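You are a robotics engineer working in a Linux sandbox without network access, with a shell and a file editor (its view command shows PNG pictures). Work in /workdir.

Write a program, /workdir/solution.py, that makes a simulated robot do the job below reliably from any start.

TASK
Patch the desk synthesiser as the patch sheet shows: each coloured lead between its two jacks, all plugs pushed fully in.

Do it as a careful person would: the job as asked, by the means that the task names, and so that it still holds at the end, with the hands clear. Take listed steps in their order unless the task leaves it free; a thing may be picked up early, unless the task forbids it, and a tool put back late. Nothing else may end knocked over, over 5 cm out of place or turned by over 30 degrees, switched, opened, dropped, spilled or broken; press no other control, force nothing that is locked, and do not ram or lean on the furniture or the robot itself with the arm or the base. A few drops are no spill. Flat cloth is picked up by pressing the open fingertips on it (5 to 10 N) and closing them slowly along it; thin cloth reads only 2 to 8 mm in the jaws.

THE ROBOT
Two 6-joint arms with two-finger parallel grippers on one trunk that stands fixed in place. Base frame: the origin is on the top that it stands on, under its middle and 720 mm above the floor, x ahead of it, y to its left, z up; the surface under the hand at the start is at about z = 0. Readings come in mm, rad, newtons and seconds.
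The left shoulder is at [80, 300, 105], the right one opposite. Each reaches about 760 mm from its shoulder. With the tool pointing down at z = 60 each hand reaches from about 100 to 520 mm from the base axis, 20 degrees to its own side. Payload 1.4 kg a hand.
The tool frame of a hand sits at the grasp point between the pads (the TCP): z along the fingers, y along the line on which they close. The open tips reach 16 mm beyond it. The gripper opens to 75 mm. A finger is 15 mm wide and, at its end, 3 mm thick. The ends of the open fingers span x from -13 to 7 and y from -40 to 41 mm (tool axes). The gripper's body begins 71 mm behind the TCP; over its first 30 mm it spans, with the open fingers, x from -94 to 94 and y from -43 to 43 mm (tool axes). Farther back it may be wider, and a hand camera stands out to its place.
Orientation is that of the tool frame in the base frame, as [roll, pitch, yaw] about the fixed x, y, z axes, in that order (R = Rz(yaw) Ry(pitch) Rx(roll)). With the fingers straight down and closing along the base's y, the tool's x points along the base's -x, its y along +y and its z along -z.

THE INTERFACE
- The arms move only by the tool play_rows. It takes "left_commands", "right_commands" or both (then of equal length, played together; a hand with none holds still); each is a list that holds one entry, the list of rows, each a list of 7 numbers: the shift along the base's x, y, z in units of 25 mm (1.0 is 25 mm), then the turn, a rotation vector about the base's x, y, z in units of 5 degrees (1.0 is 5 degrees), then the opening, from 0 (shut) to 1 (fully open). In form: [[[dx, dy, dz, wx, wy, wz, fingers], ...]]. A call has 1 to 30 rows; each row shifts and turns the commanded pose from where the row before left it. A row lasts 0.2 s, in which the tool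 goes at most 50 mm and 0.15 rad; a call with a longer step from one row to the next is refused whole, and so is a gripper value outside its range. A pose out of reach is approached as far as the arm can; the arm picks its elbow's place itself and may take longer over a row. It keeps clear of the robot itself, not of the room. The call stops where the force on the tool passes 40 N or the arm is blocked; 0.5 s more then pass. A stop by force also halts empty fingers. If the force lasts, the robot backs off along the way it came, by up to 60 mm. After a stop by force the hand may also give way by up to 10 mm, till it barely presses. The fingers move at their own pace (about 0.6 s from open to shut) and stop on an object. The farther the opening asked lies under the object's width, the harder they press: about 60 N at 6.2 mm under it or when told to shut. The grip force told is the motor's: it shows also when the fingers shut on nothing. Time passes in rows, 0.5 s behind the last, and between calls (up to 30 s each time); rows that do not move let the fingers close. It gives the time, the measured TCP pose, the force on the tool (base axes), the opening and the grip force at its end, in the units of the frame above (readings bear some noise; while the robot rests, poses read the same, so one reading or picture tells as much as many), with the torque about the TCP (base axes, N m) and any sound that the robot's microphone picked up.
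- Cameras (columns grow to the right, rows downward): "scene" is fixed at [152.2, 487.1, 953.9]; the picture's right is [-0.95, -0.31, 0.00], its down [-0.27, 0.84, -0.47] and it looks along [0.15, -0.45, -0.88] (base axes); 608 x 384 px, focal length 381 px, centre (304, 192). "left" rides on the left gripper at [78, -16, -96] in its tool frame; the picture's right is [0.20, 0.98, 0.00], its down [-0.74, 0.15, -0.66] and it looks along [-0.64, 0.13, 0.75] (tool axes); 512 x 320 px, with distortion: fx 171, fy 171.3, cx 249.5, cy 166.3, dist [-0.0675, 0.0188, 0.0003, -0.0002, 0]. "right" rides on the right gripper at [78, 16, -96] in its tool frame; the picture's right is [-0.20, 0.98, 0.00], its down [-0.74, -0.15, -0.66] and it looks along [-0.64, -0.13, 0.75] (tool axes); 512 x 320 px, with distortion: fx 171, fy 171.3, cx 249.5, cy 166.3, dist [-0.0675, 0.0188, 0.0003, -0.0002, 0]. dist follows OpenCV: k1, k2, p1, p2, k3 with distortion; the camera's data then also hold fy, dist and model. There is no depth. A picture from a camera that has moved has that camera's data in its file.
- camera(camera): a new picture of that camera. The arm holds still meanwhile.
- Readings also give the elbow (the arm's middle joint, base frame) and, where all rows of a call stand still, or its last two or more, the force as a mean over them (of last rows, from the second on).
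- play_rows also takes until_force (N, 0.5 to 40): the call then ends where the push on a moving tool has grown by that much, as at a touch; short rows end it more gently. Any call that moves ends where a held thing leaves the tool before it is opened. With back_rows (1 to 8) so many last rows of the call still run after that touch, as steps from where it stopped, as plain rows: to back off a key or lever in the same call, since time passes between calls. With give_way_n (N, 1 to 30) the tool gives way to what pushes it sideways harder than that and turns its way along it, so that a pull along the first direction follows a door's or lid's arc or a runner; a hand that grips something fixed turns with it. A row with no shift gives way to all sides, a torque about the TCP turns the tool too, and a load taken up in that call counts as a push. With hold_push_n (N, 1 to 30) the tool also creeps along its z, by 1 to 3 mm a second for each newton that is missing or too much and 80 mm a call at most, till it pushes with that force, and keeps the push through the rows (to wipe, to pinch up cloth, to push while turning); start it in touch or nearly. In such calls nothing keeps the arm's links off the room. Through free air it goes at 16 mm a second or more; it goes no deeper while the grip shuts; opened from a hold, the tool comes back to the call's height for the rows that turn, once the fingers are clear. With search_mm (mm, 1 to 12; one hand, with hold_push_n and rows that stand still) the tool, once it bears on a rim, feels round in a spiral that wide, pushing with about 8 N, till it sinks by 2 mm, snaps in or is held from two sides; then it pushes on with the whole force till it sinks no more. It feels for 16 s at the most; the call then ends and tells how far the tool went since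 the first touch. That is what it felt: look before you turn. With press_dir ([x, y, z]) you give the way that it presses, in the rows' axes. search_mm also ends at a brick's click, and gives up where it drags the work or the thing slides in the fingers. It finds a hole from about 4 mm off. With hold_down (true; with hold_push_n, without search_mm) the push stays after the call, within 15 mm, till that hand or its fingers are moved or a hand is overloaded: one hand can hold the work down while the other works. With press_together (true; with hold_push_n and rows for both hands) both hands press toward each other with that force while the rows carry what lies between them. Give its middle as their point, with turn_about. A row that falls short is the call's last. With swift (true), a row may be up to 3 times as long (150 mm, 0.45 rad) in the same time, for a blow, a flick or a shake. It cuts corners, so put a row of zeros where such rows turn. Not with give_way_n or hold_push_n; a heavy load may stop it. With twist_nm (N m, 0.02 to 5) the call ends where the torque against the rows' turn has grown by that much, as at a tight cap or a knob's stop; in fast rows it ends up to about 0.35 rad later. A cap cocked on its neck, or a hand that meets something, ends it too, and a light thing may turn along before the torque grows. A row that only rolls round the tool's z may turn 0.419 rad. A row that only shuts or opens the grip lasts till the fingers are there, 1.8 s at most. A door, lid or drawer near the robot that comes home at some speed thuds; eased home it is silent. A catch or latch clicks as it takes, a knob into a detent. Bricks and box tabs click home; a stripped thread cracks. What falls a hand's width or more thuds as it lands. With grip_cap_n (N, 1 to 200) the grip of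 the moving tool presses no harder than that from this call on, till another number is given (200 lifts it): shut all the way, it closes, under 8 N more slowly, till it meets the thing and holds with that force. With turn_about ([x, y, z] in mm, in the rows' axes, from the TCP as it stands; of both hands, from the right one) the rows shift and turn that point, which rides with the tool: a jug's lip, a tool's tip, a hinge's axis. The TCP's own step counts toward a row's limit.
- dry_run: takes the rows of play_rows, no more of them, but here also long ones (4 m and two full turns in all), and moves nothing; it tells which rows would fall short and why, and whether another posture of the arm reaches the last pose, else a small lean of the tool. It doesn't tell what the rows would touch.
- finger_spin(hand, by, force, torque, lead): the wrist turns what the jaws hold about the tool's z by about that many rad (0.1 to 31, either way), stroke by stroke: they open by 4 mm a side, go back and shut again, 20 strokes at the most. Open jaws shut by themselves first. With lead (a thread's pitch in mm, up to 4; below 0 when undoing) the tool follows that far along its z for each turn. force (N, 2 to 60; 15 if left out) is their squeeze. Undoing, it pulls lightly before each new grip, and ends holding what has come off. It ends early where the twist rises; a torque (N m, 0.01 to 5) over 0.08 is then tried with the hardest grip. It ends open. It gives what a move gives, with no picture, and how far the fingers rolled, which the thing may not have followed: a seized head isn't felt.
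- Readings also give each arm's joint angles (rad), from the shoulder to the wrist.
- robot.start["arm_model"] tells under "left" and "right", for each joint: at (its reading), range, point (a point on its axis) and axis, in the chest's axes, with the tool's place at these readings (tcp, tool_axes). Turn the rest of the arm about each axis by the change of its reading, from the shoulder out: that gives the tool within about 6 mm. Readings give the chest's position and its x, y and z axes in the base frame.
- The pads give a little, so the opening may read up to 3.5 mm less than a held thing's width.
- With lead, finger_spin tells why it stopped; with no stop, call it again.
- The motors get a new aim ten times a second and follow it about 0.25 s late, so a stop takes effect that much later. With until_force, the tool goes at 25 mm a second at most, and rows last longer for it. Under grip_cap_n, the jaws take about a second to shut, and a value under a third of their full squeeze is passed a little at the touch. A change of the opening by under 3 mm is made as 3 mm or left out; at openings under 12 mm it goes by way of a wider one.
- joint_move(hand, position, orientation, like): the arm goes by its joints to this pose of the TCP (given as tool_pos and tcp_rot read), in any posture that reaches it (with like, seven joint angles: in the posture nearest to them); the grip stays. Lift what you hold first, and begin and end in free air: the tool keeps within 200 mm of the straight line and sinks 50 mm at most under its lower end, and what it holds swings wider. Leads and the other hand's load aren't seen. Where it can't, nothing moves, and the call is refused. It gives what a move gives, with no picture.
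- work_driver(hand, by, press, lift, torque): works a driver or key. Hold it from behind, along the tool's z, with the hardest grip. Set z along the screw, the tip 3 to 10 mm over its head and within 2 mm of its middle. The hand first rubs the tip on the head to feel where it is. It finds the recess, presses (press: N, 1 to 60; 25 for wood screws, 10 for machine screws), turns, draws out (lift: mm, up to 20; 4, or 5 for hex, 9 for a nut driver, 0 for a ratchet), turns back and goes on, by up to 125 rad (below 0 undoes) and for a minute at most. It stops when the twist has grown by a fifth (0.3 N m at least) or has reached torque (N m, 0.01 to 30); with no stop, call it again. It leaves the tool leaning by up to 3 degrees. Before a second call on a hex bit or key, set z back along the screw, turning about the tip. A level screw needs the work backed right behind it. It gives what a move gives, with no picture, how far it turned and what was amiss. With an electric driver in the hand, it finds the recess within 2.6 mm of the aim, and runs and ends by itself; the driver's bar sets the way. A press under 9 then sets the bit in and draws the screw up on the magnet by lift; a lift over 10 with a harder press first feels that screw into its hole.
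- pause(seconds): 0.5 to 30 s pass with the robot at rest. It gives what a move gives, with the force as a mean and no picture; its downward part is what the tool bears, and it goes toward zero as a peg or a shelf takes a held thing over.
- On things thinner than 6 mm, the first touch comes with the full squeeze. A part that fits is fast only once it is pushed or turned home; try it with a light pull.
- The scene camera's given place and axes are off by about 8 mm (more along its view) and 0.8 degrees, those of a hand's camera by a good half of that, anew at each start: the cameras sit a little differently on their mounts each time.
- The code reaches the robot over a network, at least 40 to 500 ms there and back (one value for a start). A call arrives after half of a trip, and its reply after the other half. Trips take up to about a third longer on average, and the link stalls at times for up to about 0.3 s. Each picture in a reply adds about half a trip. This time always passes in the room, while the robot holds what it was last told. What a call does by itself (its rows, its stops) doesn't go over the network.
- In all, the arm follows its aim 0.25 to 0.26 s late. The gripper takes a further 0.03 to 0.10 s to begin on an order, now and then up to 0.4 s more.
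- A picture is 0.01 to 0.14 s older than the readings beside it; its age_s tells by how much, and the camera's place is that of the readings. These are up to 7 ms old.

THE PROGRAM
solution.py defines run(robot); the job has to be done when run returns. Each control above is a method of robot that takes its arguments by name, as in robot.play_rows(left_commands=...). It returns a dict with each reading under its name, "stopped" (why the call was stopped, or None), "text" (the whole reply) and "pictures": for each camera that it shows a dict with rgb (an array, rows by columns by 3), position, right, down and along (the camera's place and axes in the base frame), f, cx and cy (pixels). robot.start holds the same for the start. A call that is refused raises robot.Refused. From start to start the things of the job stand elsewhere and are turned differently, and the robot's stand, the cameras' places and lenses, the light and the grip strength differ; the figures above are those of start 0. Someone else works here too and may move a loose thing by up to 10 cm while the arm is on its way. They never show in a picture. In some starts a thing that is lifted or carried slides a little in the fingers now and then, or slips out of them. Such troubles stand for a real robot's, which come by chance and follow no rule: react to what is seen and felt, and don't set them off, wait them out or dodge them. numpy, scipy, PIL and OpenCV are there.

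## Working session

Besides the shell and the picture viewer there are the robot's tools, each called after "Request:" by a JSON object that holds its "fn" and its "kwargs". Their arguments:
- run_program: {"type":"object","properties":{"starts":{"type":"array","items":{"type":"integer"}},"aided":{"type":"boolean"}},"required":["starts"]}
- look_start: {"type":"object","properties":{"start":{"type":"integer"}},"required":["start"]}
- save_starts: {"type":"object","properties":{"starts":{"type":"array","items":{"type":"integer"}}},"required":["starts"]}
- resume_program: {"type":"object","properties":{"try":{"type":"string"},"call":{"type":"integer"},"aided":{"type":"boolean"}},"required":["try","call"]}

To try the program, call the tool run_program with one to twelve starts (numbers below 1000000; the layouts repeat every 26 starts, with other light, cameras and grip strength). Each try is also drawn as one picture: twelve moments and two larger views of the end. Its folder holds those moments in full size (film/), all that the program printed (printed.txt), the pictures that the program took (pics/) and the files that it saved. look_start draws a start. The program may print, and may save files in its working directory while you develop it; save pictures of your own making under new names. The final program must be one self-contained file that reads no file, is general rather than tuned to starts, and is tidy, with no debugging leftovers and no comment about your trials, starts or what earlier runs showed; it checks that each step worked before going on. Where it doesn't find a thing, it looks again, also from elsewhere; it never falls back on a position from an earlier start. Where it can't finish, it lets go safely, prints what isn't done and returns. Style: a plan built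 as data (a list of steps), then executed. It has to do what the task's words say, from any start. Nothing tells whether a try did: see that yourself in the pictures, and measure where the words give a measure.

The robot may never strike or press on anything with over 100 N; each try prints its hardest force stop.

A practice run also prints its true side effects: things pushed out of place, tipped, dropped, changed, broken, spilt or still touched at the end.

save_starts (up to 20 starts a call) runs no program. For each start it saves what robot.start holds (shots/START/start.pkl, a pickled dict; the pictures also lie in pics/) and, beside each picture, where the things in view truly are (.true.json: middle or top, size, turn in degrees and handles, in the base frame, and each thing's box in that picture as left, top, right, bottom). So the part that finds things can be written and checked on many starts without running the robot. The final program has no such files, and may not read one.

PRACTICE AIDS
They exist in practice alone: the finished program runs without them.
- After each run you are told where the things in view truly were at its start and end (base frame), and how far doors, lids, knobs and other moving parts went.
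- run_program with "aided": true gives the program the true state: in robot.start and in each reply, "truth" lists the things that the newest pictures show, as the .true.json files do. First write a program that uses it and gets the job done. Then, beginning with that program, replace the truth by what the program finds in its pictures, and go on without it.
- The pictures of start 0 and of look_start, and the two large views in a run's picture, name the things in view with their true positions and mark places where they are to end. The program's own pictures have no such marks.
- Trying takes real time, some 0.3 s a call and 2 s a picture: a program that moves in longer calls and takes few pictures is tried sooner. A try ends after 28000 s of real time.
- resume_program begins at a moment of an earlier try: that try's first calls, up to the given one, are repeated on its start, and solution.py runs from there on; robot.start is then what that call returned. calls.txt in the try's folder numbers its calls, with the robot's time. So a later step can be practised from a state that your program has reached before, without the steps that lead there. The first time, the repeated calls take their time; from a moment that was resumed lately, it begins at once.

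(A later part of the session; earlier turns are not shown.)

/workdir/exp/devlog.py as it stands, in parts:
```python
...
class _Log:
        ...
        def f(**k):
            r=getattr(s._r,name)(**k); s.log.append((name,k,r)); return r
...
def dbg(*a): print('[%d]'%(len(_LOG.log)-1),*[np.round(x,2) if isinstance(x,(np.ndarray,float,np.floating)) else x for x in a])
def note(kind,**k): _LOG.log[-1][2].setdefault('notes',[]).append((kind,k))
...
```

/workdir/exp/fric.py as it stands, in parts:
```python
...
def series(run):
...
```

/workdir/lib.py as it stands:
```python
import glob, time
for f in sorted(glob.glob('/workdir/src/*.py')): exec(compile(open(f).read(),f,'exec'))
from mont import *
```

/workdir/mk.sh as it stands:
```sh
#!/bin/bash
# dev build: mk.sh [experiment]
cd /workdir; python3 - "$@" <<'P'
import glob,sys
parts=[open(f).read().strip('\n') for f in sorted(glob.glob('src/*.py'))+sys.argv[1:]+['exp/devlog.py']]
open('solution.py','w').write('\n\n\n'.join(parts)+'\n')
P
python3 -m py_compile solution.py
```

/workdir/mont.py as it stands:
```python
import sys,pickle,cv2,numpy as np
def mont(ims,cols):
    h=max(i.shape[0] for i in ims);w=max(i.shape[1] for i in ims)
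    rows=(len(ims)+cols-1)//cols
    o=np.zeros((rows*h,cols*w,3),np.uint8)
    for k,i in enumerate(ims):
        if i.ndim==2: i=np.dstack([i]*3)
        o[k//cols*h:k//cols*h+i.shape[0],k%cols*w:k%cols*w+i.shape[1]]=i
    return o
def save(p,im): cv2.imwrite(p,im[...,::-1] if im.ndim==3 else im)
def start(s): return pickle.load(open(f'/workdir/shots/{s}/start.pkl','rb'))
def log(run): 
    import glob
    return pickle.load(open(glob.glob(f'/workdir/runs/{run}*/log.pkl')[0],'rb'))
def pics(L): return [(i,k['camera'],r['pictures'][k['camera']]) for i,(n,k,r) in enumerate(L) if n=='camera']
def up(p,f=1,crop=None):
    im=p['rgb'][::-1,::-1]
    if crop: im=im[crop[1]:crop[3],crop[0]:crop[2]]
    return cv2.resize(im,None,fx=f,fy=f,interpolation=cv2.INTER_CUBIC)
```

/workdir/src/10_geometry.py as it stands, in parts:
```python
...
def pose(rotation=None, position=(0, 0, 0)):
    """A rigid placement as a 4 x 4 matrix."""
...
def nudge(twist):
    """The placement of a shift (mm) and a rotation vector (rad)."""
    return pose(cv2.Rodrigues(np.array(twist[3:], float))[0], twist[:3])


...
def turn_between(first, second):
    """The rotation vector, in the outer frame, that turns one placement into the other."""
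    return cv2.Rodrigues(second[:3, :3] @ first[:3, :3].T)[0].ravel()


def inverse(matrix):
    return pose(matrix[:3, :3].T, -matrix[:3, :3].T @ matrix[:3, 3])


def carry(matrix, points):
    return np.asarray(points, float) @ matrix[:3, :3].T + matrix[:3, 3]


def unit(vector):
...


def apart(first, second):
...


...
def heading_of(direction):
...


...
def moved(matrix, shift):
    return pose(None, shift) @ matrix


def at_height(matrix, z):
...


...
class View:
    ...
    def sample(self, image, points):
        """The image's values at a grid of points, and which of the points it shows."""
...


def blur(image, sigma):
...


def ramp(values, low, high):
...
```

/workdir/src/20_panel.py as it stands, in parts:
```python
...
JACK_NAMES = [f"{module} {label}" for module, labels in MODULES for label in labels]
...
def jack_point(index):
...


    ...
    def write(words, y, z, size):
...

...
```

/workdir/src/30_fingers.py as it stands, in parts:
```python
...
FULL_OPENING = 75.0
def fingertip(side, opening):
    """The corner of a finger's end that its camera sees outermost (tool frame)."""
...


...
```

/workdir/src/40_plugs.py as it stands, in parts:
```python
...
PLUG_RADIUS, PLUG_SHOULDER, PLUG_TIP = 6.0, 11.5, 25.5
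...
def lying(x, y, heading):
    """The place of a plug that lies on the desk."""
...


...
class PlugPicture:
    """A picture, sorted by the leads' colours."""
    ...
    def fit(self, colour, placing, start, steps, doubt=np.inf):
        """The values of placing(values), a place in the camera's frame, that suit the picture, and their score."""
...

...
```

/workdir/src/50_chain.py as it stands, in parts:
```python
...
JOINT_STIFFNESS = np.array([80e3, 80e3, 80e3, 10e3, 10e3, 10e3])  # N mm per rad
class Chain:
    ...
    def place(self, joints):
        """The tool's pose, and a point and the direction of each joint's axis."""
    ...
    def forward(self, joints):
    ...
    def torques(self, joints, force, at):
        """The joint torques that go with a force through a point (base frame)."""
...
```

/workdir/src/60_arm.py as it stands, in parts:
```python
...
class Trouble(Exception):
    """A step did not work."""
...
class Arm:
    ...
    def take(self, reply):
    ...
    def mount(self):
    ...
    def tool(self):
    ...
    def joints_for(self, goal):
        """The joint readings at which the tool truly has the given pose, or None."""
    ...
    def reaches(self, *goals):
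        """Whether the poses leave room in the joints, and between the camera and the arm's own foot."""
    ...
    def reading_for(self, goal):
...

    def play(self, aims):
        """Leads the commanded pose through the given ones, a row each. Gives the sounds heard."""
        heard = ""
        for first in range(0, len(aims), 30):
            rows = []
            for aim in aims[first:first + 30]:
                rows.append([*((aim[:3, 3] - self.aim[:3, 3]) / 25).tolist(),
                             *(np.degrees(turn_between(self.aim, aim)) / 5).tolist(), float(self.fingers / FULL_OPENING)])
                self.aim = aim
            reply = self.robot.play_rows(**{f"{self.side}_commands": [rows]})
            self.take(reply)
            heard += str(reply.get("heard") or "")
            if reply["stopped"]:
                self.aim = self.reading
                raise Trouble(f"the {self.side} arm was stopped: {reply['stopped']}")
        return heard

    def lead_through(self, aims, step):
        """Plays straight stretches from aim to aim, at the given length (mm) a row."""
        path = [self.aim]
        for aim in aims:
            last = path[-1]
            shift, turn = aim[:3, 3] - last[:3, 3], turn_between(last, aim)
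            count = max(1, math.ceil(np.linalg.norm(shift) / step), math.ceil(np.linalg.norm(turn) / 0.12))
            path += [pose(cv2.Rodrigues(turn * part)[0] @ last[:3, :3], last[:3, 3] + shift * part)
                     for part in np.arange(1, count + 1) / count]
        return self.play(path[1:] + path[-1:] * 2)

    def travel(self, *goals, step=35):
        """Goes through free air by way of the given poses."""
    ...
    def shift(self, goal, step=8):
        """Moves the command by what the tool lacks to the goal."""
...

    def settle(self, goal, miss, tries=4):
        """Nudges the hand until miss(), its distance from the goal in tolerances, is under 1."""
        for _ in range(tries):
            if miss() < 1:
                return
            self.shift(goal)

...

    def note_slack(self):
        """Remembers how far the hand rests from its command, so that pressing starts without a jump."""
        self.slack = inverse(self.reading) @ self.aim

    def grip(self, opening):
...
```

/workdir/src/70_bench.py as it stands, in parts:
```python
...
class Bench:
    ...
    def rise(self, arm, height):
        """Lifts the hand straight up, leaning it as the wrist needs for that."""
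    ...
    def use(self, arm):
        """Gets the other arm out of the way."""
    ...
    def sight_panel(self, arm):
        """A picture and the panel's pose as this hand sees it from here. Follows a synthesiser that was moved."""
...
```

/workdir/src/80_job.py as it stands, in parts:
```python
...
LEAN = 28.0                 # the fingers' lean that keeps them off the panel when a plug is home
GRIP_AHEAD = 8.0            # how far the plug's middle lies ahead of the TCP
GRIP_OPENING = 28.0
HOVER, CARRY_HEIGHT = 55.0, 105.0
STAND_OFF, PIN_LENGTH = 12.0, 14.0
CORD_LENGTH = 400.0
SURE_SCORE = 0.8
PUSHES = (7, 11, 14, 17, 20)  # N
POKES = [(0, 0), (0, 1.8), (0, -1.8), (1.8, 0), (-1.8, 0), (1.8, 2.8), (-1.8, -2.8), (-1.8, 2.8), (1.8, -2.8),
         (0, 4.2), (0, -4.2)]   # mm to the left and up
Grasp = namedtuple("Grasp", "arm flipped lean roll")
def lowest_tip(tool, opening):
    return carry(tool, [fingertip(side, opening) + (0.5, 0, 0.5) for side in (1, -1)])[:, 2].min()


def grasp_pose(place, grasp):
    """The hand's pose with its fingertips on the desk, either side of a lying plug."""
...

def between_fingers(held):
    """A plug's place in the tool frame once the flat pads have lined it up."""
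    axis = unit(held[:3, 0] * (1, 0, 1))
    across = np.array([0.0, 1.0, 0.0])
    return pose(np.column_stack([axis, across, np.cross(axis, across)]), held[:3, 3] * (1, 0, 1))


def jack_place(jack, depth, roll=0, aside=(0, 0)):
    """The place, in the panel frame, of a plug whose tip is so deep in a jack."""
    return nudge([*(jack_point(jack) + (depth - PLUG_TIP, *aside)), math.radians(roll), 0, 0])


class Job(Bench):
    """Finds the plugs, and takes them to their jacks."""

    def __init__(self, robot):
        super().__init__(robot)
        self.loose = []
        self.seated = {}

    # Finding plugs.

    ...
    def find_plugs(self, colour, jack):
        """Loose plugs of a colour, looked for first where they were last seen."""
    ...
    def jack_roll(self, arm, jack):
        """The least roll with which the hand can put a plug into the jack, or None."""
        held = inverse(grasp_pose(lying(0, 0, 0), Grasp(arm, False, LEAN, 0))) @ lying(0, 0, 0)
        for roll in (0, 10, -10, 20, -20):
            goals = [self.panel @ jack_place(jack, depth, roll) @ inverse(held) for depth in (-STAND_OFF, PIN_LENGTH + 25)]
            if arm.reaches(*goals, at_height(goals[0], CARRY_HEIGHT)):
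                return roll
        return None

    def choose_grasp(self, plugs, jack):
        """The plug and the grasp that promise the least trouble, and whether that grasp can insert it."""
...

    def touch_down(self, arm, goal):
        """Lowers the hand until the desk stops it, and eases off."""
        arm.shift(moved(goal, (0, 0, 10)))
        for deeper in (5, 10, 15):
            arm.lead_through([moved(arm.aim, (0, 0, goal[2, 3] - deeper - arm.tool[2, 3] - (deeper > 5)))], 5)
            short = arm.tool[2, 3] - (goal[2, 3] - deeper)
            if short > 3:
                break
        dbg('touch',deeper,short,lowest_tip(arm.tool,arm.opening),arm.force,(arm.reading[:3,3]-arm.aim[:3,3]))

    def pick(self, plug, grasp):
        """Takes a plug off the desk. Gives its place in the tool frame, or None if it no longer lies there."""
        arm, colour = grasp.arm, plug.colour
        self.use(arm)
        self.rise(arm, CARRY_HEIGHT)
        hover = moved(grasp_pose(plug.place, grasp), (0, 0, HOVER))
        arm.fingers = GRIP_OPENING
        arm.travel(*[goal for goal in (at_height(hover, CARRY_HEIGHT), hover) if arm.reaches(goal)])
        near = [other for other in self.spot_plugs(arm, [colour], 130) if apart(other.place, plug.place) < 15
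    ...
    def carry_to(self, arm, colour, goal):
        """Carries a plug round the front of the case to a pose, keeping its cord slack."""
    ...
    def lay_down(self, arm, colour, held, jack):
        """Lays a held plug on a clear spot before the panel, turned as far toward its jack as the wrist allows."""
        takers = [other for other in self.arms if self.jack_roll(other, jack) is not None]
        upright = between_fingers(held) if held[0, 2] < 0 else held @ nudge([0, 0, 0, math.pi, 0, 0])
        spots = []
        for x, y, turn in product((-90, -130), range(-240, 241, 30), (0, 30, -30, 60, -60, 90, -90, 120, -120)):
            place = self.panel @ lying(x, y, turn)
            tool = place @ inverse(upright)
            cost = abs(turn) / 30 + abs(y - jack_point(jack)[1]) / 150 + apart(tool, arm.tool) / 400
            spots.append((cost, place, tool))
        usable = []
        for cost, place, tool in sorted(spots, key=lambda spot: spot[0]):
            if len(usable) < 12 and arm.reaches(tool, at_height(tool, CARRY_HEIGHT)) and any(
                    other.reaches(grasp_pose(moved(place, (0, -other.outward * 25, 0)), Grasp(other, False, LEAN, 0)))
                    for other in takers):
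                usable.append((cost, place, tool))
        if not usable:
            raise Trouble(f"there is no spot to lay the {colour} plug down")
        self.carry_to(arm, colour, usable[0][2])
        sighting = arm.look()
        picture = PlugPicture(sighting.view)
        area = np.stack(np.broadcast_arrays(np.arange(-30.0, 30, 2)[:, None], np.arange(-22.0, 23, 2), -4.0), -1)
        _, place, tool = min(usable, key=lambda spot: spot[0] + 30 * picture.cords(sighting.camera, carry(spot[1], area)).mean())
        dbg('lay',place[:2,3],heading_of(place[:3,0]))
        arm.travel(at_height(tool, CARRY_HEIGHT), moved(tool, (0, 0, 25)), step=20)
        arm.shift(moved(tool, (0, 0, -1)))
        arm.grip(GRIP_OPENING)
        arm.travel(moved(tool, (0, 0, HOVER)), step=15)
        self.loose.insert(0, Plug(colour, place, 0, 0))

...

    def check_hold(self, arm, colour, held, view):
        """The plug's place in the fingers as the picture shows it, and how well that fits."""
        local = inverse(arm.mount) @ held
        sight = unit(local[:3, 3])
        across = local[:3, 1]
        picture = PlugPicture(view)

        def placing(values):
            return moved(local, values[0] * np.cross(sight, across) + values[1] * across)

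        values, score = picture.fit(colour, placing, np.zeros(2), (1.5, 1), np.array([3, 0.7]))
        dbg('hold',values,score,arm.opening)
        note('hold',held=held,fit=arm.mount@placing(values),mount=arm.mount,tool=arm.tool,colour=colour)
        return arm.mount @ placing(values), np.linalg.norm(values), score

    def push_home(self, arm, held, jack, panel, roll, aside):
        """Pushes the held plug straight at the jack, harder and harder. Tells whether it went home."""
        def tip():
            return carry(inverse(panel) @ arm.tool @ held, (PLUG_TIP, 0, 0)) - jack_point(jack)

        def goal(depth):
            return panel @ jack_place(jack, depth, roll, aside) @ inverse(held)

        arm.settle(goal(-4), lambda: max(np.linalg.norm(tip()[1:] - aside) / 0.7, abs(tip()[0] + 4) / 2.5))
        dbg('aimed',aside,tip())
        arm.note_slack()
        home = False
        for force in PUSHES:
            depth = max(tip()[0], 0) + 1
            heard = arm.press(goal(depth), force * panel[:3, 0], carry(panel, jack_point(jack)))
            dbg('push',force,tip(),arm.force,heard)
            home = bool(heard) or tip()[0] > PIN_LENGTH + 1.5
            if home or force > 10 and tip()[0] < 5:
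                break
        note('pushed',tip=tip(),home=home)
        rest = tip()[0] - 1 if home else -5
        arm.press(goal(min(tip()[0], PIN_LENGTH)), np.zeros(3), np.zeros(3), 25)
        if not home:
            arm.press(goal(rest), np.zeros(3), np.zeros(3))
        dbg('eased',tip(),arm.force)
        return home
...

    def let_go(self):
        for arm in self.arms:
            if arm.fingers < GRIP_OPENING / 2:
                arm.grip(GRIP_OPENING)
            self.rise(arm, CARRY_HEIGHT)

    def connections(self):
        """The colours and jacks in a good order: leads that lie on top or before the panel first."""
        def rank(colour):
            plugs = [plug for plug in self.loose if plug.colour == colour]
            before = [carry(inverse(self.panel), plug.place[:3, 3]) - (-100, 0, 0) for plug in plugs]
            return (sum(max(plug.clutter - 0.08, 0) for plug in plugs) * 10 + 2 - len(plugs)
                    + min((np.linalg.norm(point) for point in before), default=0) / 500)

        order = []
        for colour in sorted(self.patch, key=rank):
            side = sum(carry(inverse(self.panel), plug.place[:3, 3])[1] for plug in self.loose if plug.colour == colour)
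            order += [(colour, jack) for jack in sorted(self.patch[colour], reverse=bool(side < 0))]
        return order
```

View /workdir/tmp/a.png

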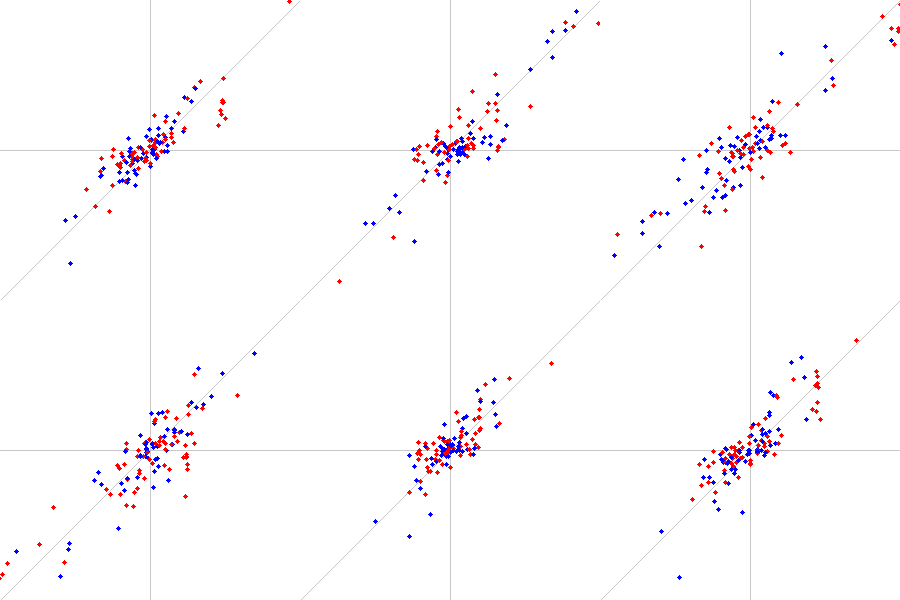

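```bash
cd /workdir; cat > /tmp/a.py <<'E'
from exp.fric import *
S=series('013')
for d in S:
    if 160<d['i']<172 or 345<=d['i']<353 or 367<=d['i']<372 or 378<=d['i']<383 or 499<d['i']<507:
        ch=d['arm'].chain; f=ch.forward
        print(d['i'],d['n'],'dcmd',f(d['c'])[:3,3]-f(d['c0'])[:3,3],'dread',f(d['q'])[:3,3]-f(d['q0'])[:3,3],'read-cmd',f(d['q'])[:3,3]-f(d['c'])[:3,3],1e3*turn_between(f(d['c']),f(d['q'])))
E
python3 /tmp/a.py
```

```text
162 2 dcmd [-0.  0.  0.] dread [ 0.9 -0.2 -0.3] read-cmd [ 3.2 -0.2  3.1] [-0.6 -8.7  1.4]
163 7 dcmd [-2.4  5.4 48.4] dread [-4.5  5.1 39.8] read-cmd [ 1.1 -0.5 -5.6] [ 3.8 15.5  1.4]
164 20 dcmd [-196.9  196.6   45.3] dread [-197.8  195.6   48.8] read-cmd [ 0.2 -1.4 -2.1] [-1.1 -5.   7.1]
166 7 dcmd [ -1.1   1.2 -64.6] dread [  0.    2.1 -61.4] read-cmd [ 1.3 -0.6  1.1] [-1.5 -4.2 -1.1]
168 3 dcmd [ 5.6 -0.1 -2.8] dread [ 5.1 -1.5 -4.5] read-cmd [ 0.8 -2.  -0.7] [0.4 0.5 5.7]
169 3 dcmd [0.5 1.4 1.7] dread [0.3 0.9 0.6] read-cmd [ 0.6 -2.5 -1.8] [1.3 3.2 9.1]
170 3 dcmd [0.2 0.5 1.1] dread [0.3 0.4 0.5] read-cmd [ 0.7 -2.6 -2.4] [ 3.9  5.8 11.4]
171 3 dcmd [-0.1  0.1  0.6] dread [0.5 0.7 0.9] read-cmd [ 1.3 -2.  -2.2] [ 3.2 -0.3  9.3]
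345 17 dcmd [-120.3 -227.4   46.8] dread [-117.8 -228.2   51.2] read-cmd [ 1.4  2.7 -0.6] [-4.9  2.6 -6. ]
347 7 dcmd [ -1.2  -1.4 -64.3] dread [ -0.6  -2.8 -62.1] read-cmd [2.  1.3 1.6] [-6.  -1.1 -5.8]
349 3 dcmd [ 5.9 -2.1 -1.1] dread [ 3.3 -1.4 -2.5] read-cmd [-0.6  2.   0.2] [-4.3  2.  -6.6]
350 3 dcmd [ 2.7 -0.7  1.4] dread [ 3.6 -1.9  1.8] read-cmd [0.3 0.8 0.6] [-2.6  4.  -7.5]
351 3 dcmd [-0.9  1.2 -0.4] dread [-1.2  1.9 -1.9] read-cmd [ 0.   1.6 -0.9] [ 1.2  9.  -3.5]
352 3 dcmd [ 0.2 -0.7  1.5] dread [ 0.5 -1.1  0.8] read-cmd [ 0.3  1.2 -1.6] [ 1.   9.1 -2.2]
367 4 dcmd [-13.1   1.    0.3] dread [-9.2 -0.  -0.6] read-cmd [-0.6  2.4 -1.6] [ 0.3  6.5 -4.3]
368 3 dcmd [ 1.4  1.  -6.6] dread [ 1.2 -0.2 -3.1] read-cmd [-0.8  1.2  2. ] [-1.3 -2.4 -4.5]
369 3 dcmd [ 0.2  1.2 -3.5] dread [ 0.   0.9 -5.4] read-cmd [-1.   0.9  0.1] [ 3.2 -1.5 -3. ]
370 3 dcmd [0.2 0.3 1.9] dread [ 0.7  0.3 -0.3] read-cmd [-0.5  1.  -2.1] [ 4.8  0.6 -1.9]
371 3 dcmd [-0.5 -0.   2.2] dread [-0.5  0.3  0. ] read-cmd [-0.5  1.3 -4.3] [8.4 4.5 0.1]
378 4 dcmd [-13.    1.    0.2] dread [-8.9  3.9 -2.1] read-cmd [-0.4  4.7 -3.5] [ 3.9 11.8  0.2]
379 3 dcmd [ 1.  -1.7  0.9] dread [ 0.3 -0.8  0.2] read-cmd [-1.2  5.5 -4.1] [ 2.  13.9 -2.4]
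380 3 dcmd [ 0.8 -0.9  0.7] dread [ 1.2 -1.2  1.8] read-cmd [-0.7  5.2 -3. ] [-2.8 10.2 -4.3]
381 3 dcmd [-0.4  0.3 -1.2] dread [-0.9 -1.3  0. ] read-cmd [-1.2  3.5 -1.8] [-5.   5.3 -9.8]
382 3 dcmd [ 0.5  1.7 -1.1] dread [ 1.1  0.4 -0.5] read-cmd [-0.6  2.3 -1.2] [-6.3  1.4 -8. ]
501 7 dcmd [ -0.5   1.2 -63.9] dread [  0.2   2.2 -61.2] read-cmd [ 1.8 -2.  -1. ] [ 7.9 -3.6  7.7]
503 3 dcmd [5.6 0.9 0.4] dread [ 3.7  0.9 -1.6] read-cmd [-0.2 -2.  -3. ] [2.9 0.4 5.5]
504 3 dcmd [ 1.9 -0.   2. ] dread [ 2.2 -1.   1.3] read-cmd [ 0.2 -3.  -3.8] [-4.1  1.7  2.4]
505 3 dcmd [-0.3  1.   0.7] dread [-0.1  0.3  0.6] read-cmd [ 0.4 -3.7 -3.9] [-3.9  3.3  1. ]
506 3 dcmd [-0.2  0.7  0.1] dread [0.1 0.  0.1] read-cmd [ 0.6 -4.4 -3.9] [-3.8  4.9 -0.4]
```

```bash
cd /workdir; cat > /tmp/a.py <<'E'
from lib import *
np.set_printoptions(linewidth=200,suppress=True,precision=1)
L=log('013')
for i,(n,k,r) in enumerate(L):
    notes=dict(r.get('notes',[]))
    if 'down' in notes and L[i+1][2].get(k['camera']+'_opening',99)<15:
        s=k['camera']; col,place=notes['down']['found'][0][:2]
        def tr(r): 
            t=min((t for t in r['truth'] if t['name']==col+' plug'),key=lambda t:np.linalg.norm(np.array(t['centre'])-place[:3,3])); return np.array(t['centre']),t['foot_top_z']
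        R=place[:3,:3]
        print(i,s[0],col[0],'true-est',(tr(r)[0]-place[:3,3])@R,'grip: plug moved',(tr(L[i+1][2])[0]-tr(r)[0])@R,tr(L[i+1][2])[1],'hand moved',(np.array(L[i+1][2][s+'_tool_pos'])-L[i-1][2][s+'_tool_pos'])@R,
          'lift: plug-hand',((tr(L[i+2][2])[0]-tr(L[i+1][2])[0])-(np.array(L[i+2][2][s+'_tool_pos'])-L[i+1][2][s+'_tool_pos']))@R,'F',np.array(L[i-1][2][s+'_mean force'])@R)
E
python3 /tmp/a.py
```

```text
50 l b true-est [ 2.7 -0.2  0. ] grip: plug moved [ 0.3 -1.   0. ] [0.0, 13.0] hand moved [ 1.5  0.6 -0.2] lift: plug-hand [ -0.3 -33.9 -41.8] F [-0.9 -0.1  4.3]
72 l b true-est [-1.8 -0.8  0. ] grip: plug moved [ 0.8 -0.6  0. ] [0.0, 12.0] hand moved [0.6 0.1 0. ] lift: plug-hand [ 1.7  0.8 -1.5] F [-1.8  0.6  6.5]
96 r y true-est [-2.5 -0.4  0. ] grip: plug moved [ 1.  -0.2  0. ] [0.0, 12.0] hand moved [ 0.6 -1.9 -0.1] lift: plug-hand [ -0.2 -46.9 -42.6] F [-1.9  0.2  8.5]
137 r y true-est [-0.   1.4  0. ] grip: plug moved [0. 0. 0.] [0.0, 13.0] hand moved [ 0.6 -0.   0. ] lift: plug-hand [ 0.2 -0.1  0.3] F [-0.6 -1.2  5.8]
161 r g true-est [5.3 1.1 0. ] grip: plug moved [ 0.9 -0.5  0. ] [0.0, 12.0] hand moved [ 0.7 -0.6 -0.3] lift: plug-hand [-1.5 -1.5 -0.8] F [-0.6  0.9  0.6]
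185 r g true-est [-1.4  2.3  0. ] grip: plug moved [ 0.5 -3.   0. ] [-2.0, 14.0] hand moved [ 0.5 -1.6 -0.2] lift: plug-hand [-0.1 -0.  -1.1] F [-0.9  0.1  6. ]
268 l r true-est [-1.7  1.   0. ] grip: plug moved [0.6 1.3 0. ] [0.0, 13.0] hand moved [0.5 1.7 0.1] lift: plug-hand [-0.3  0.1  0. ] F [-1.6 -0.1  5.2]
342 l r true-est [-3.3 -0.9  0. ] grip: plug moved [0.6 1.9 0. ] [0.0, 13.0] hand moved [1.1 1.3 0.1] lift: plug-hand [-0.   1.7 -0.3] F [-2.5 -1.   6.5]
473 l r true-est [-1.7 -1.7  0. ] grip: plug moved [2.8 4.3 0. ] [-2.0, 14.0] hand moved [ 3.5  3.  -0.3] lift: plug-hand [ 1.7 -1.7 -0.4] F [-4.  -2.1 14.5]
496 r o true-est [-1.4  4.3  0. ] grip: plug moved [ 0.8 -4.4  0. ] [0.0, 12.0] hand moved [ 0.8 -1.4  0.4] lift: plug-hand [ 2.7 -1.  -1.5] F [-1.1  0.8  6.5]
522 r o true-est [-0.1  2.2  0. ] grip: plug moved [-0.4  1.4  0. ] [-1.0, 13.0] hand moved [ 1.2  1.2 -0.1] lift: plug-hand [ 0.8 -0.3 -0.6] F [ 0.2 -0.7  4.7]
```

```bash
cd /workdir; python3 - <<'E'
import re
p='src/60_arm.py'; s=open(p).read()
old=s[s.index('    def play(self, aims):'):s.index('    def lead_through')]
new='''    def play(self, aims):
        """Leads the commanded pose through the given ones, a row each. Gives the sounds heard."""
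        heard = ""
        for first in range(0, len(aims), 30):
            path = [self.aim] + aims[first:first + 30]
            rows = [[*((aim[:3, 3] - last[:3, 3]) / 25).tolist(), *(np.degrees(turn_between(last, aim)) / 5).tolist(),
                     float(self.fingers / FULL_OPENING)] for last, aim in zip(path, path[1:])]
            try:
                reply = self.robot.play_rows(**{f"{self.side}_commands": [rows]})
            except self.robot.Refused as refusal:
                raise Trouble(f"a move of the {self.side} arm was refused: {refusal}") from refusal
            self.take(reply)
            self.aim = self.reading if reply["stopped"] else path[-1]
            heard += str(reply.get("heard") or "")
            if reply["stopped"]:
                raise Trouble(f"the {self.side} arm was stopped: {reply['stopped']}")
        return heard

'''
s=s.replace(old,new)
old=s[s.index('    def settle(self'):s.index('    def note_slack')]
new='''    def pressing(self, goal, force, at):
        """The command, beyond the goal, at which the soft joints rest at the goal and put a force through a point."""
        joints = self.joints_for(goal)
        if joints is None:
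            raise Trouble(f"the {self.side} hand can't press there")
        return self.chain.forward(joints + self.chain.torques(joints, force, at) / JOINT_STIFFNESS) @ self.slack

'''
s=s.replace(old,new)
open(p,'w').write(s)
E
cat > src/75_insertion.py <<'E'
# ---------------------------------------------------------------- a held plug at its jack

PIN_LENGTH = 14.0
FLEX = 0.3  # mm per N by which the hand gives way unread


def jack_place(jack, depth, roll=0, aside=(0, 0)):
    """The place, in the panel frame, of a plug whose tip is so deep in a jack."""
    return nudge([*(jack_point(jack) + (depth - PLUG_TIP, *aside)), math.radians(roll), 0, 0])


def likeliest_hole(misses):
    """Where to aim next (mm to the left and up), given the spots at which the tip met the panel instead."""
    steps = np.arange(-7, 7.1, 0.5)
    spots = np.stack(np.meshgrid(steps, steps, indexing="ij"), -1)
    odds = (1 + np.sum((spots / (1.4, 2.2)) ** 2, -1)) ** -2
    for miss in misses:
        odds *= 0.05 + ramp(np.linalg.norm(spots - miss, axis=-1), 1.2, 2.4)
    return spots[np.unravel_index(blur(odds, 2.4).argmax(), odds.shape)]


class Insertion:
    """Aims and pushes a held plug. Depths are those of the pin's tip, counted from the panel's face."""

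    def __init__(self, arm, held, jack, roll, panel):
        self.arm, self.held, self.jack, self.roll, self.panel = arm, held, jack, roll, panel
        self.aside = np.zeros(2)
        self.force = 0

    def tip(self, panel=None):
        to_panel = inverse(self.panel if panel is None else panel)
        return carry(to_panel @ self.arm.tool @ self.held, (PLUG_TIP, 0, 0)) - jack_point(self.jack)

    def goal(self, depth):
        return self.panel @ jack_place(self.jack, depth, self.roll, self.aside) @ inverse(self.held)

    def press(self, *stages):
        """Goes through stages of depth (mm) and push (N). Tells whether a snap was heard."""
        mouth = carry(self.panel, jack_point(self.jack))
        self.force = stages[-1][1]
        aims = [self.arm.pressing(self.goal(depth), force * self.panel[:3, 0], mouth) for depth, force in stages]
        heard = self.arm.lead_through(aims, 8)
        dbg('press',stages[-1],self.tip(),self.arm.force,heard)
        return "snap" in heard

    def poke(self, aside):
        """Lines the pin up, brings it to the panel without force, then pushes. Tells whether it snapped home."""
        self.aside = aside
        for _ in range(3):
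            self.arm.shift(self.goal(-5))
            if np.linalg.norm(self.tip()[1:] - aside) < 1.2:
                break
        dbg('aimed',aside,self.tip())
        self.arm.note_slack()
        return self.press((3, 0), (3, 0), (9, 11), (15, 16))

    def push_home(self):
        """Pushes a plug that is in its jack harder and harder until it snaps."""
        return any(self.press((self.tip()[0] + 2, force)) for force in (15, 19, 23))

    def ease(self, *depths):
        """Takes the force off without moving the plug, then draws back to the given depths."""
        self.press((self.tip()[0] - FLEX * self.force, 0), *((depth, 0) for depth in depths))

    def meet_panel(self, panel):
        """Corrects the plug's place in the fingers along the line of sight, knowing that its tip is on the panel."""
        sight = self.held[:3, 3] - self.arm.mount[:3, 3]
        inward = (inverse(panel) @ self.arm.tool)[0, :3]
        self.held = moved(self.held, -(self.tip(panel)[0] + 0.5) * sight / (inward @ sight))
E
python3 - <<'E'
p='/workdir/src/80_job.py'; s=open(p).read()
s=s.replace('''STAND_OFF, PIN_LENGTH = 12.0, 14.0
CORD_LENGTH = 400.0
''','''STAND_OFF = 12.0
''')
s=s[:s.index('PUSHES =')]+'POKES = 8\n'+s[s.index('\nGrasp = '):]
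s=s[:s.index('def jack_place')]+s[s.index('class Job'):]
s=s.replace('''[fingertip(side, opening) + (0.5, 0, 0.5) for side in (1, -1)])[:, 2].min()''','''[fingertip(side, opening) - (1, 0, 0) for side in (1, -1)])[:, 2].min()''')
s=s.replace('''    across = np.array([0.0, 1.0, 0.0])
''','''    across = np.array([0.0, np.sign(held[1, 1]), 0.0])
''')
s=s.replace('''        upright = between_fingers(held) if held[0, 2] < 0 else held @ nudge([0, 0, 0, math.pi, 0, 0])
''','').replace('inverse(upright)','inverse(held)')
s=s.replace('''        self.seated = {}
''','''        self.seated = {}
        self.home = set()
''')
s=s.replace('''        held = inverse(grasp_pose(lying(0, 0, 0), Grasp(arm, False, LEAN, 0))) @ lying(0, 0, 0)
        for roll in (0, 10, -10, 20, -20):
            goals = [self.panel @ jack_place(jack, depth, roll) @ inverse(held) for depth in (-STAND_OFF, PIN_LENGTH + 25)]''',
'''        for roll in (0, 10, -10, 20, -20):
            goals = [self.panel @ jack_place(jack, depth, roll) @ inverse(USUAL_HOLD) for depth in (-STAND_OFF, PIN_LENGTH + 25)]''')
s=s.replace('''def between_fingers(held):''','''USUAL_HOLD = inverse(grasp_pose(lying(0, 0, 0), Grasp(None, False, LEAN, 0))) @ lying(0, 0, 0)


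def between_fingers(held):''')
old=s[s.index('    def touch_down'):s.index('    def pick(')]
s=s.replace(old,'''    def touch_down(self, arm, goal):
        """Lowers the hand until the desk stops it."""
        arm.shift(moved(goal, (0, 0, 9)))
        arm.note_slack()
        for deeper in (7, 12):
            arm.lead_through([arm.reading_for(moved(goal, (0, 0, -deeper))) @ arm.slack], 5)
            if arm.tool[2, 3] - goal[2, 3] + deeper > 4:
                break
        dbg('touch',deeper,lowest_tip(arm.tool,arm.opening),arm.force)

''')
old=s[s.index('    def check_hold'):s.index('    def let_go')]
new='''    def check_hold(self, arm, colour, held, view):
        """The plug's place in the fingers as the picture shows it, or None where it has slid too far."""
        local = inverse(arm.mount) @ held
        upward = np.cross(unit(local[:3, 3]), local[:3, 1])
        values, score = PlugPicture(view).fit(colour, lambda values: moved(local, values @ [upward, local[:3, 1]]),
                                              np.zeros(2), (1.5, 1), np.array([3, 0.7]))
        fitted = held @ pose(None, (values[0] / (upward @ local[:3, 0]), 0, 0))
        dbg('hold',values,score,arm.opening)
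        note('hold',held=held,fit=fitted,mount=arm.mount,tool=arm.tool,colour=colour)
        return fitted if score > 0.55 and abs(values[0]) < 3.5 else None

    def release(self, insertion):
        """Eases off, opens and lifts the fingers clear of the plug."""
        arm = insertion.arm
        insertion.ease()
        arm.grip(PANEL_OPENING)
        arm.travel(moved(arm.tool, (0, 0, 25) - 6 * self.panel[:3, 0]), at_height(insertion.goal(-STAND_OFF), CARRY_HEIGHT), step=15)

    def insert(self, arm, colour, held, jack):
        """Takes the held plug to its jack and pushes it in. Tells whether it got in."""
        insertion = Insertion(arm, held, jack, self.jack_roll(arm, jack), self.panel)
        self.carry_to(arm, colour, insertion.goal(-STAND_OFF))
        _, insertion.panel = self.sight_panel(arm)
        above = at_height(insertion.goal(-STAND_OFF), CARRY_HEIGHT)
        arm.travel(*[above] * (apart(above, arm.tool) > 15), insertion.goal(-STAND_OFF), step=15)
        sighting, insertion.panel = self.sight_panel(arm)
        insertion.held = self.check_hold(arm, colour, held, sighting.view)
        misses = []
        while insertion.held is not None and len(misses) < POKES:
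            if not insertion.poke(likeliest_hole(misses)):
                _, panel = self.sight_panel(arm)
                dbg('stuck',insertion.tip(panel))
                if insertion.tip(panel)[0] < 5.5:
                    insertion.meet_panel(panel)
                    misses.append(insertion.tip(panel)[1:])
                    insertion.ease(-7)
                    continue
                insertion.push_home()
            self.seated[jack] = colour
            self.release(insertion)
            return True
        return False

    def reseat(self, jack, out):
        """Grips a plug that stands out of its jack, and pushes it home."""
        arm = self.arm_for(jack)
        insertion = Insertion(arm, USUAL_HOLD, jack, self.jack_roll(arm, jack), self.panel)
        self.look_at_jack(arm, jack, 0)
        _, insertion.panel = self.sight_panel(arm)
        goal = insertion.goal(PIN_LENGTH - out)
        arm.travel(moved(goal, (0, 0, 25) - 6 * self.panel[:3, 0]), step=15)
        for _ in range(2):
            arm.shift(goal)
        arm.grip(0)
        arm.note_slack()
        if 9 < arm.opening < 13:
            insertion.push_home()
        self.release(insertion)

    # Checking.

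    def arm_for(self, jack):
        arms = [arm for arm in self.arms if self.jack_roll(arm, jack) is not None]
        if not arms:
            raise Trouble(f"no hand reaches {JACK_NAMES[jack]}")
        return max(arms, key=lambda arm: arm.outward * carry(self.panel, jack_point(jack))[1])

    def look_at_jack(self, arm, jack, aside):
        """Brings the hand above the jack, or so far (mm) to the arm's own side of that."""
        self.use(arm)
        self.rise(arm, CARRY_HEIGHT)
        place = jack_place(jack, -STAND_OFF, self.jack_roll(arm, jack), (arm.outward * aside, 0))
        goal = at_height(self.panel @ place @ inverse(USUAL_HOLD), CARRY_HEIGHT)
        arm.fingers = PANEL_OPENING
        if apart(goal, arm.tool) > 10 and arm.reaches(goal):
            arm.travel(goal)

    def seating(self, picture, panel, jack):
        """How far (mm) the jack's plug stands out: infinite if it is gone, None if the picture doesn't tell."""
        colour = self.seated[jack]

        def placing(values):
            return panel @ jack_place(jack, PIN_LENGTH - values[0], 0, (values[1], 0))

        fits = [picture.fit(colour, placing, np.array([out, 0.0]), (3, 1), np.array([10, 1])) for out in (0, 8)]
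        values, score = max(fits, key=lambda fit: fit[1])
        dbg('seating',jack,values,score)
        if score > 0.78 and abs(values[1]) < 3:
            return values[0]
        body = carry(placing((0, 0)), np.stack(np.broadcast_arrays(np.arange(-13.0, 0)[:, None], np.arange(-4.0, 5), 0.0), -1))
        own, shown = picture.view.sample(picture.maps[colour], body)
        return math.inf if shown.all() and own.mean() < 0.15 else None

    def inspect(self, arm, jacks):
        """What one picture from where the hand is tells of the jacks' plugs."""
        sighting, panel = self.sight_panel(arm)
        picture = PlugPicture(sighting.view)
        return [self.seating(picture, inverse(sighting.camera) @ panel, jack) for jack in jacks]

    def stands_out(self, jack):
        """Looks at a jack's plug, from more sides where needed. Gives what seating gives."""
        arm = self.busy if self.jack_roll(self.busy, jack) is not None else self.arm_for(jack)
        verdicts = []
        for aside in (0, 40, -30):
            self.look_at_jack(arm, jack, aside)
            verdicts += self.inspect(arm, [jack])
            if verdicts[-1] not in (None, math.inf):
                return verdicts[-1]
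        return math.inf if verdicts.count(math.inf) > 1 else None

    def check_all(self):
        """Looks along the panel and forgets that a plug is home where it doesn't look so."""
        for first in range(0, len(JACK_NAMES), 3):
            jacks = [jack for jack in range(first, first + 3) if jack in self.home]
            if jacks:
                arm = self.arm_for(first + 1)
                self.look_at_jack(arm, first + 1, 0)
                self.home -= {jack for jack, out in zip(jacks, self.inspect(arm, jacks)) if out is None or out > HOME_WITHIN}

    def connect(self, colour, jack):
        """Gets a plug of the colour home in the jack, laying it down and taking it anew where needed."""
        for _ in range(8):
            if jack in self.seated:
                out = self.stands_out(jack)
                if out is not None and out <= HOME_WITHIN:
                    self.home.add(jack)
                    return
                if out != math.inf:
                    self.reseat(jack, out or 0)
                    continue
                del self.seated[jack]
            known = [plug for plug in self.loose if plug.colour == colour and plug.score > 0]
            if not known or colour in self.seated.values():
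                known = self.find_plugs(colour, jack)
            plug, grasp, direct = self.choose_grasp(known, jack)
            dbg('take',colour,plug.place[:2,3],heading_of(plug.place[:3,0]),grasp.arm.side,grasp[1:],direct)
            held = self.pick(plug, grasp)
            if held is not None and not (direct and self.insert(grasp.arm, colour, held, jack)):
                self.lay_down(grasp.arm, colour, held, jack)
        raise Trouble(f"the {colour} plug didn't go into {JACK_NAMES[jack]}")

'''
s=s.replace(old,new)
s=s.replace("GRIP_OPENING = 28.0\n","GRIP_OPENING, PANEL_OPENING = 28.0, 24.0\n").replace("POKES = 8\n","POKES = 8\nHOME_WITHIN = 2.5\n")
s=s.replace("order += [(colour, jack) for jack in sorted(self.patch[colour], reverse=bool(side < 0))]\n        return order","order += [(colour, jack) for jack in sorted(self.patch[colour], reverse=bool(side < 0))]\n        return [(colour, jack) for colour, jack in order if jack not in self.home]")
open(p,'w').write(s)
E
cat > src/90_run.py <<'E'
# ---------------------------------------------------------------- the plan

Step = namedtuple("Step", "name action arguments")


def preparing_plan(job):
    plan = [Step(f"park the {arm.side} arm", job.park, (arm,)) for arm in job.arms]
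    for arm in job.arms:
        plan += [Step(f"measure the {arm.side} fingers", job.measure_fingers, (arm,)),
                 Step(f"measure the {arm.side} arm", job.measure_arm, (arm,))]
    return plan + [Step("read the sheet", job.read_sheet, ()), Step("look over the desk", job.survey, ())]


def patching_plan(job):
    """A step for each plug that isn't home yet."""
    return [Step(f"{colour} lead into {JACK_NAMES[jack]}", job.connect, (colour, jack))
            for colour, jack in job.connections()]


def attempt(job, step, tries=3):
    """Carries out a step, letting go and beginning anew after a trouble. Tells whether it worked."""
    for count in range(tries):
        try:
            dbg('STEP',step.name)
            if job.troubled:
                job.let_go()
            step.action(*step.arguments)
            return True
        except Trouble as trouble:
            print(f"{step.name}: {trouble}")
            job.troubled = True
    return False


def run(robot):
    job = Job(robot)
    undone = next(([step] for step in preparing_plan(job) if not attempt(job, step)), [])
    if not undone:
        for _ in range(3):
            for step in patching_plan(job) + [Step("check all plugs", job.check_all, ())]:
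                attempt(job, step)
            undone = patching_plan(job)
            if not undone:
                break
    for arm in job.arms:
        attempt(job, Step(f"clear the {arm.side} hand", job.park, (arm,)))
    print("Not done: " + "; ".join(step.name for step in undone) if undone else "The synthesiser is patched.")
E
python3 - <<'E'
p='/workdir/src/80_job.py'; s=open(p).read()
s=s.replace('''        self.home = set()
''','''        self.home = set()
        self.troubled = False
''')
s=s.replace('''    def let_go(self):
        for arm in self.arms:''','''    def let_go(self):
        self.troubled = False
        for arm in self.arms:''')
open(p,'w').write(s)
E
./mk.sh && python3 - <<'E'
from lib import *
print(USUAL_HOLD.round(2))
m=[]
for i in range(8):
    a=likeliest_hole(m); print(a,end=''); m.append(a)
E
```

```text
[[-0.88  0.   -0.47 -2.46]
 [ 0.    1.    0.    0.  ]
 [ 0.47  0.   -0.88 12.41]
 [ 0.    0.    0.    1.  ]]
[0. 0.][ 0. -2.][0. 2.][-2.  0.][2. 0.][ 0. -4.][0. 4.][-2.5  2.5]
```

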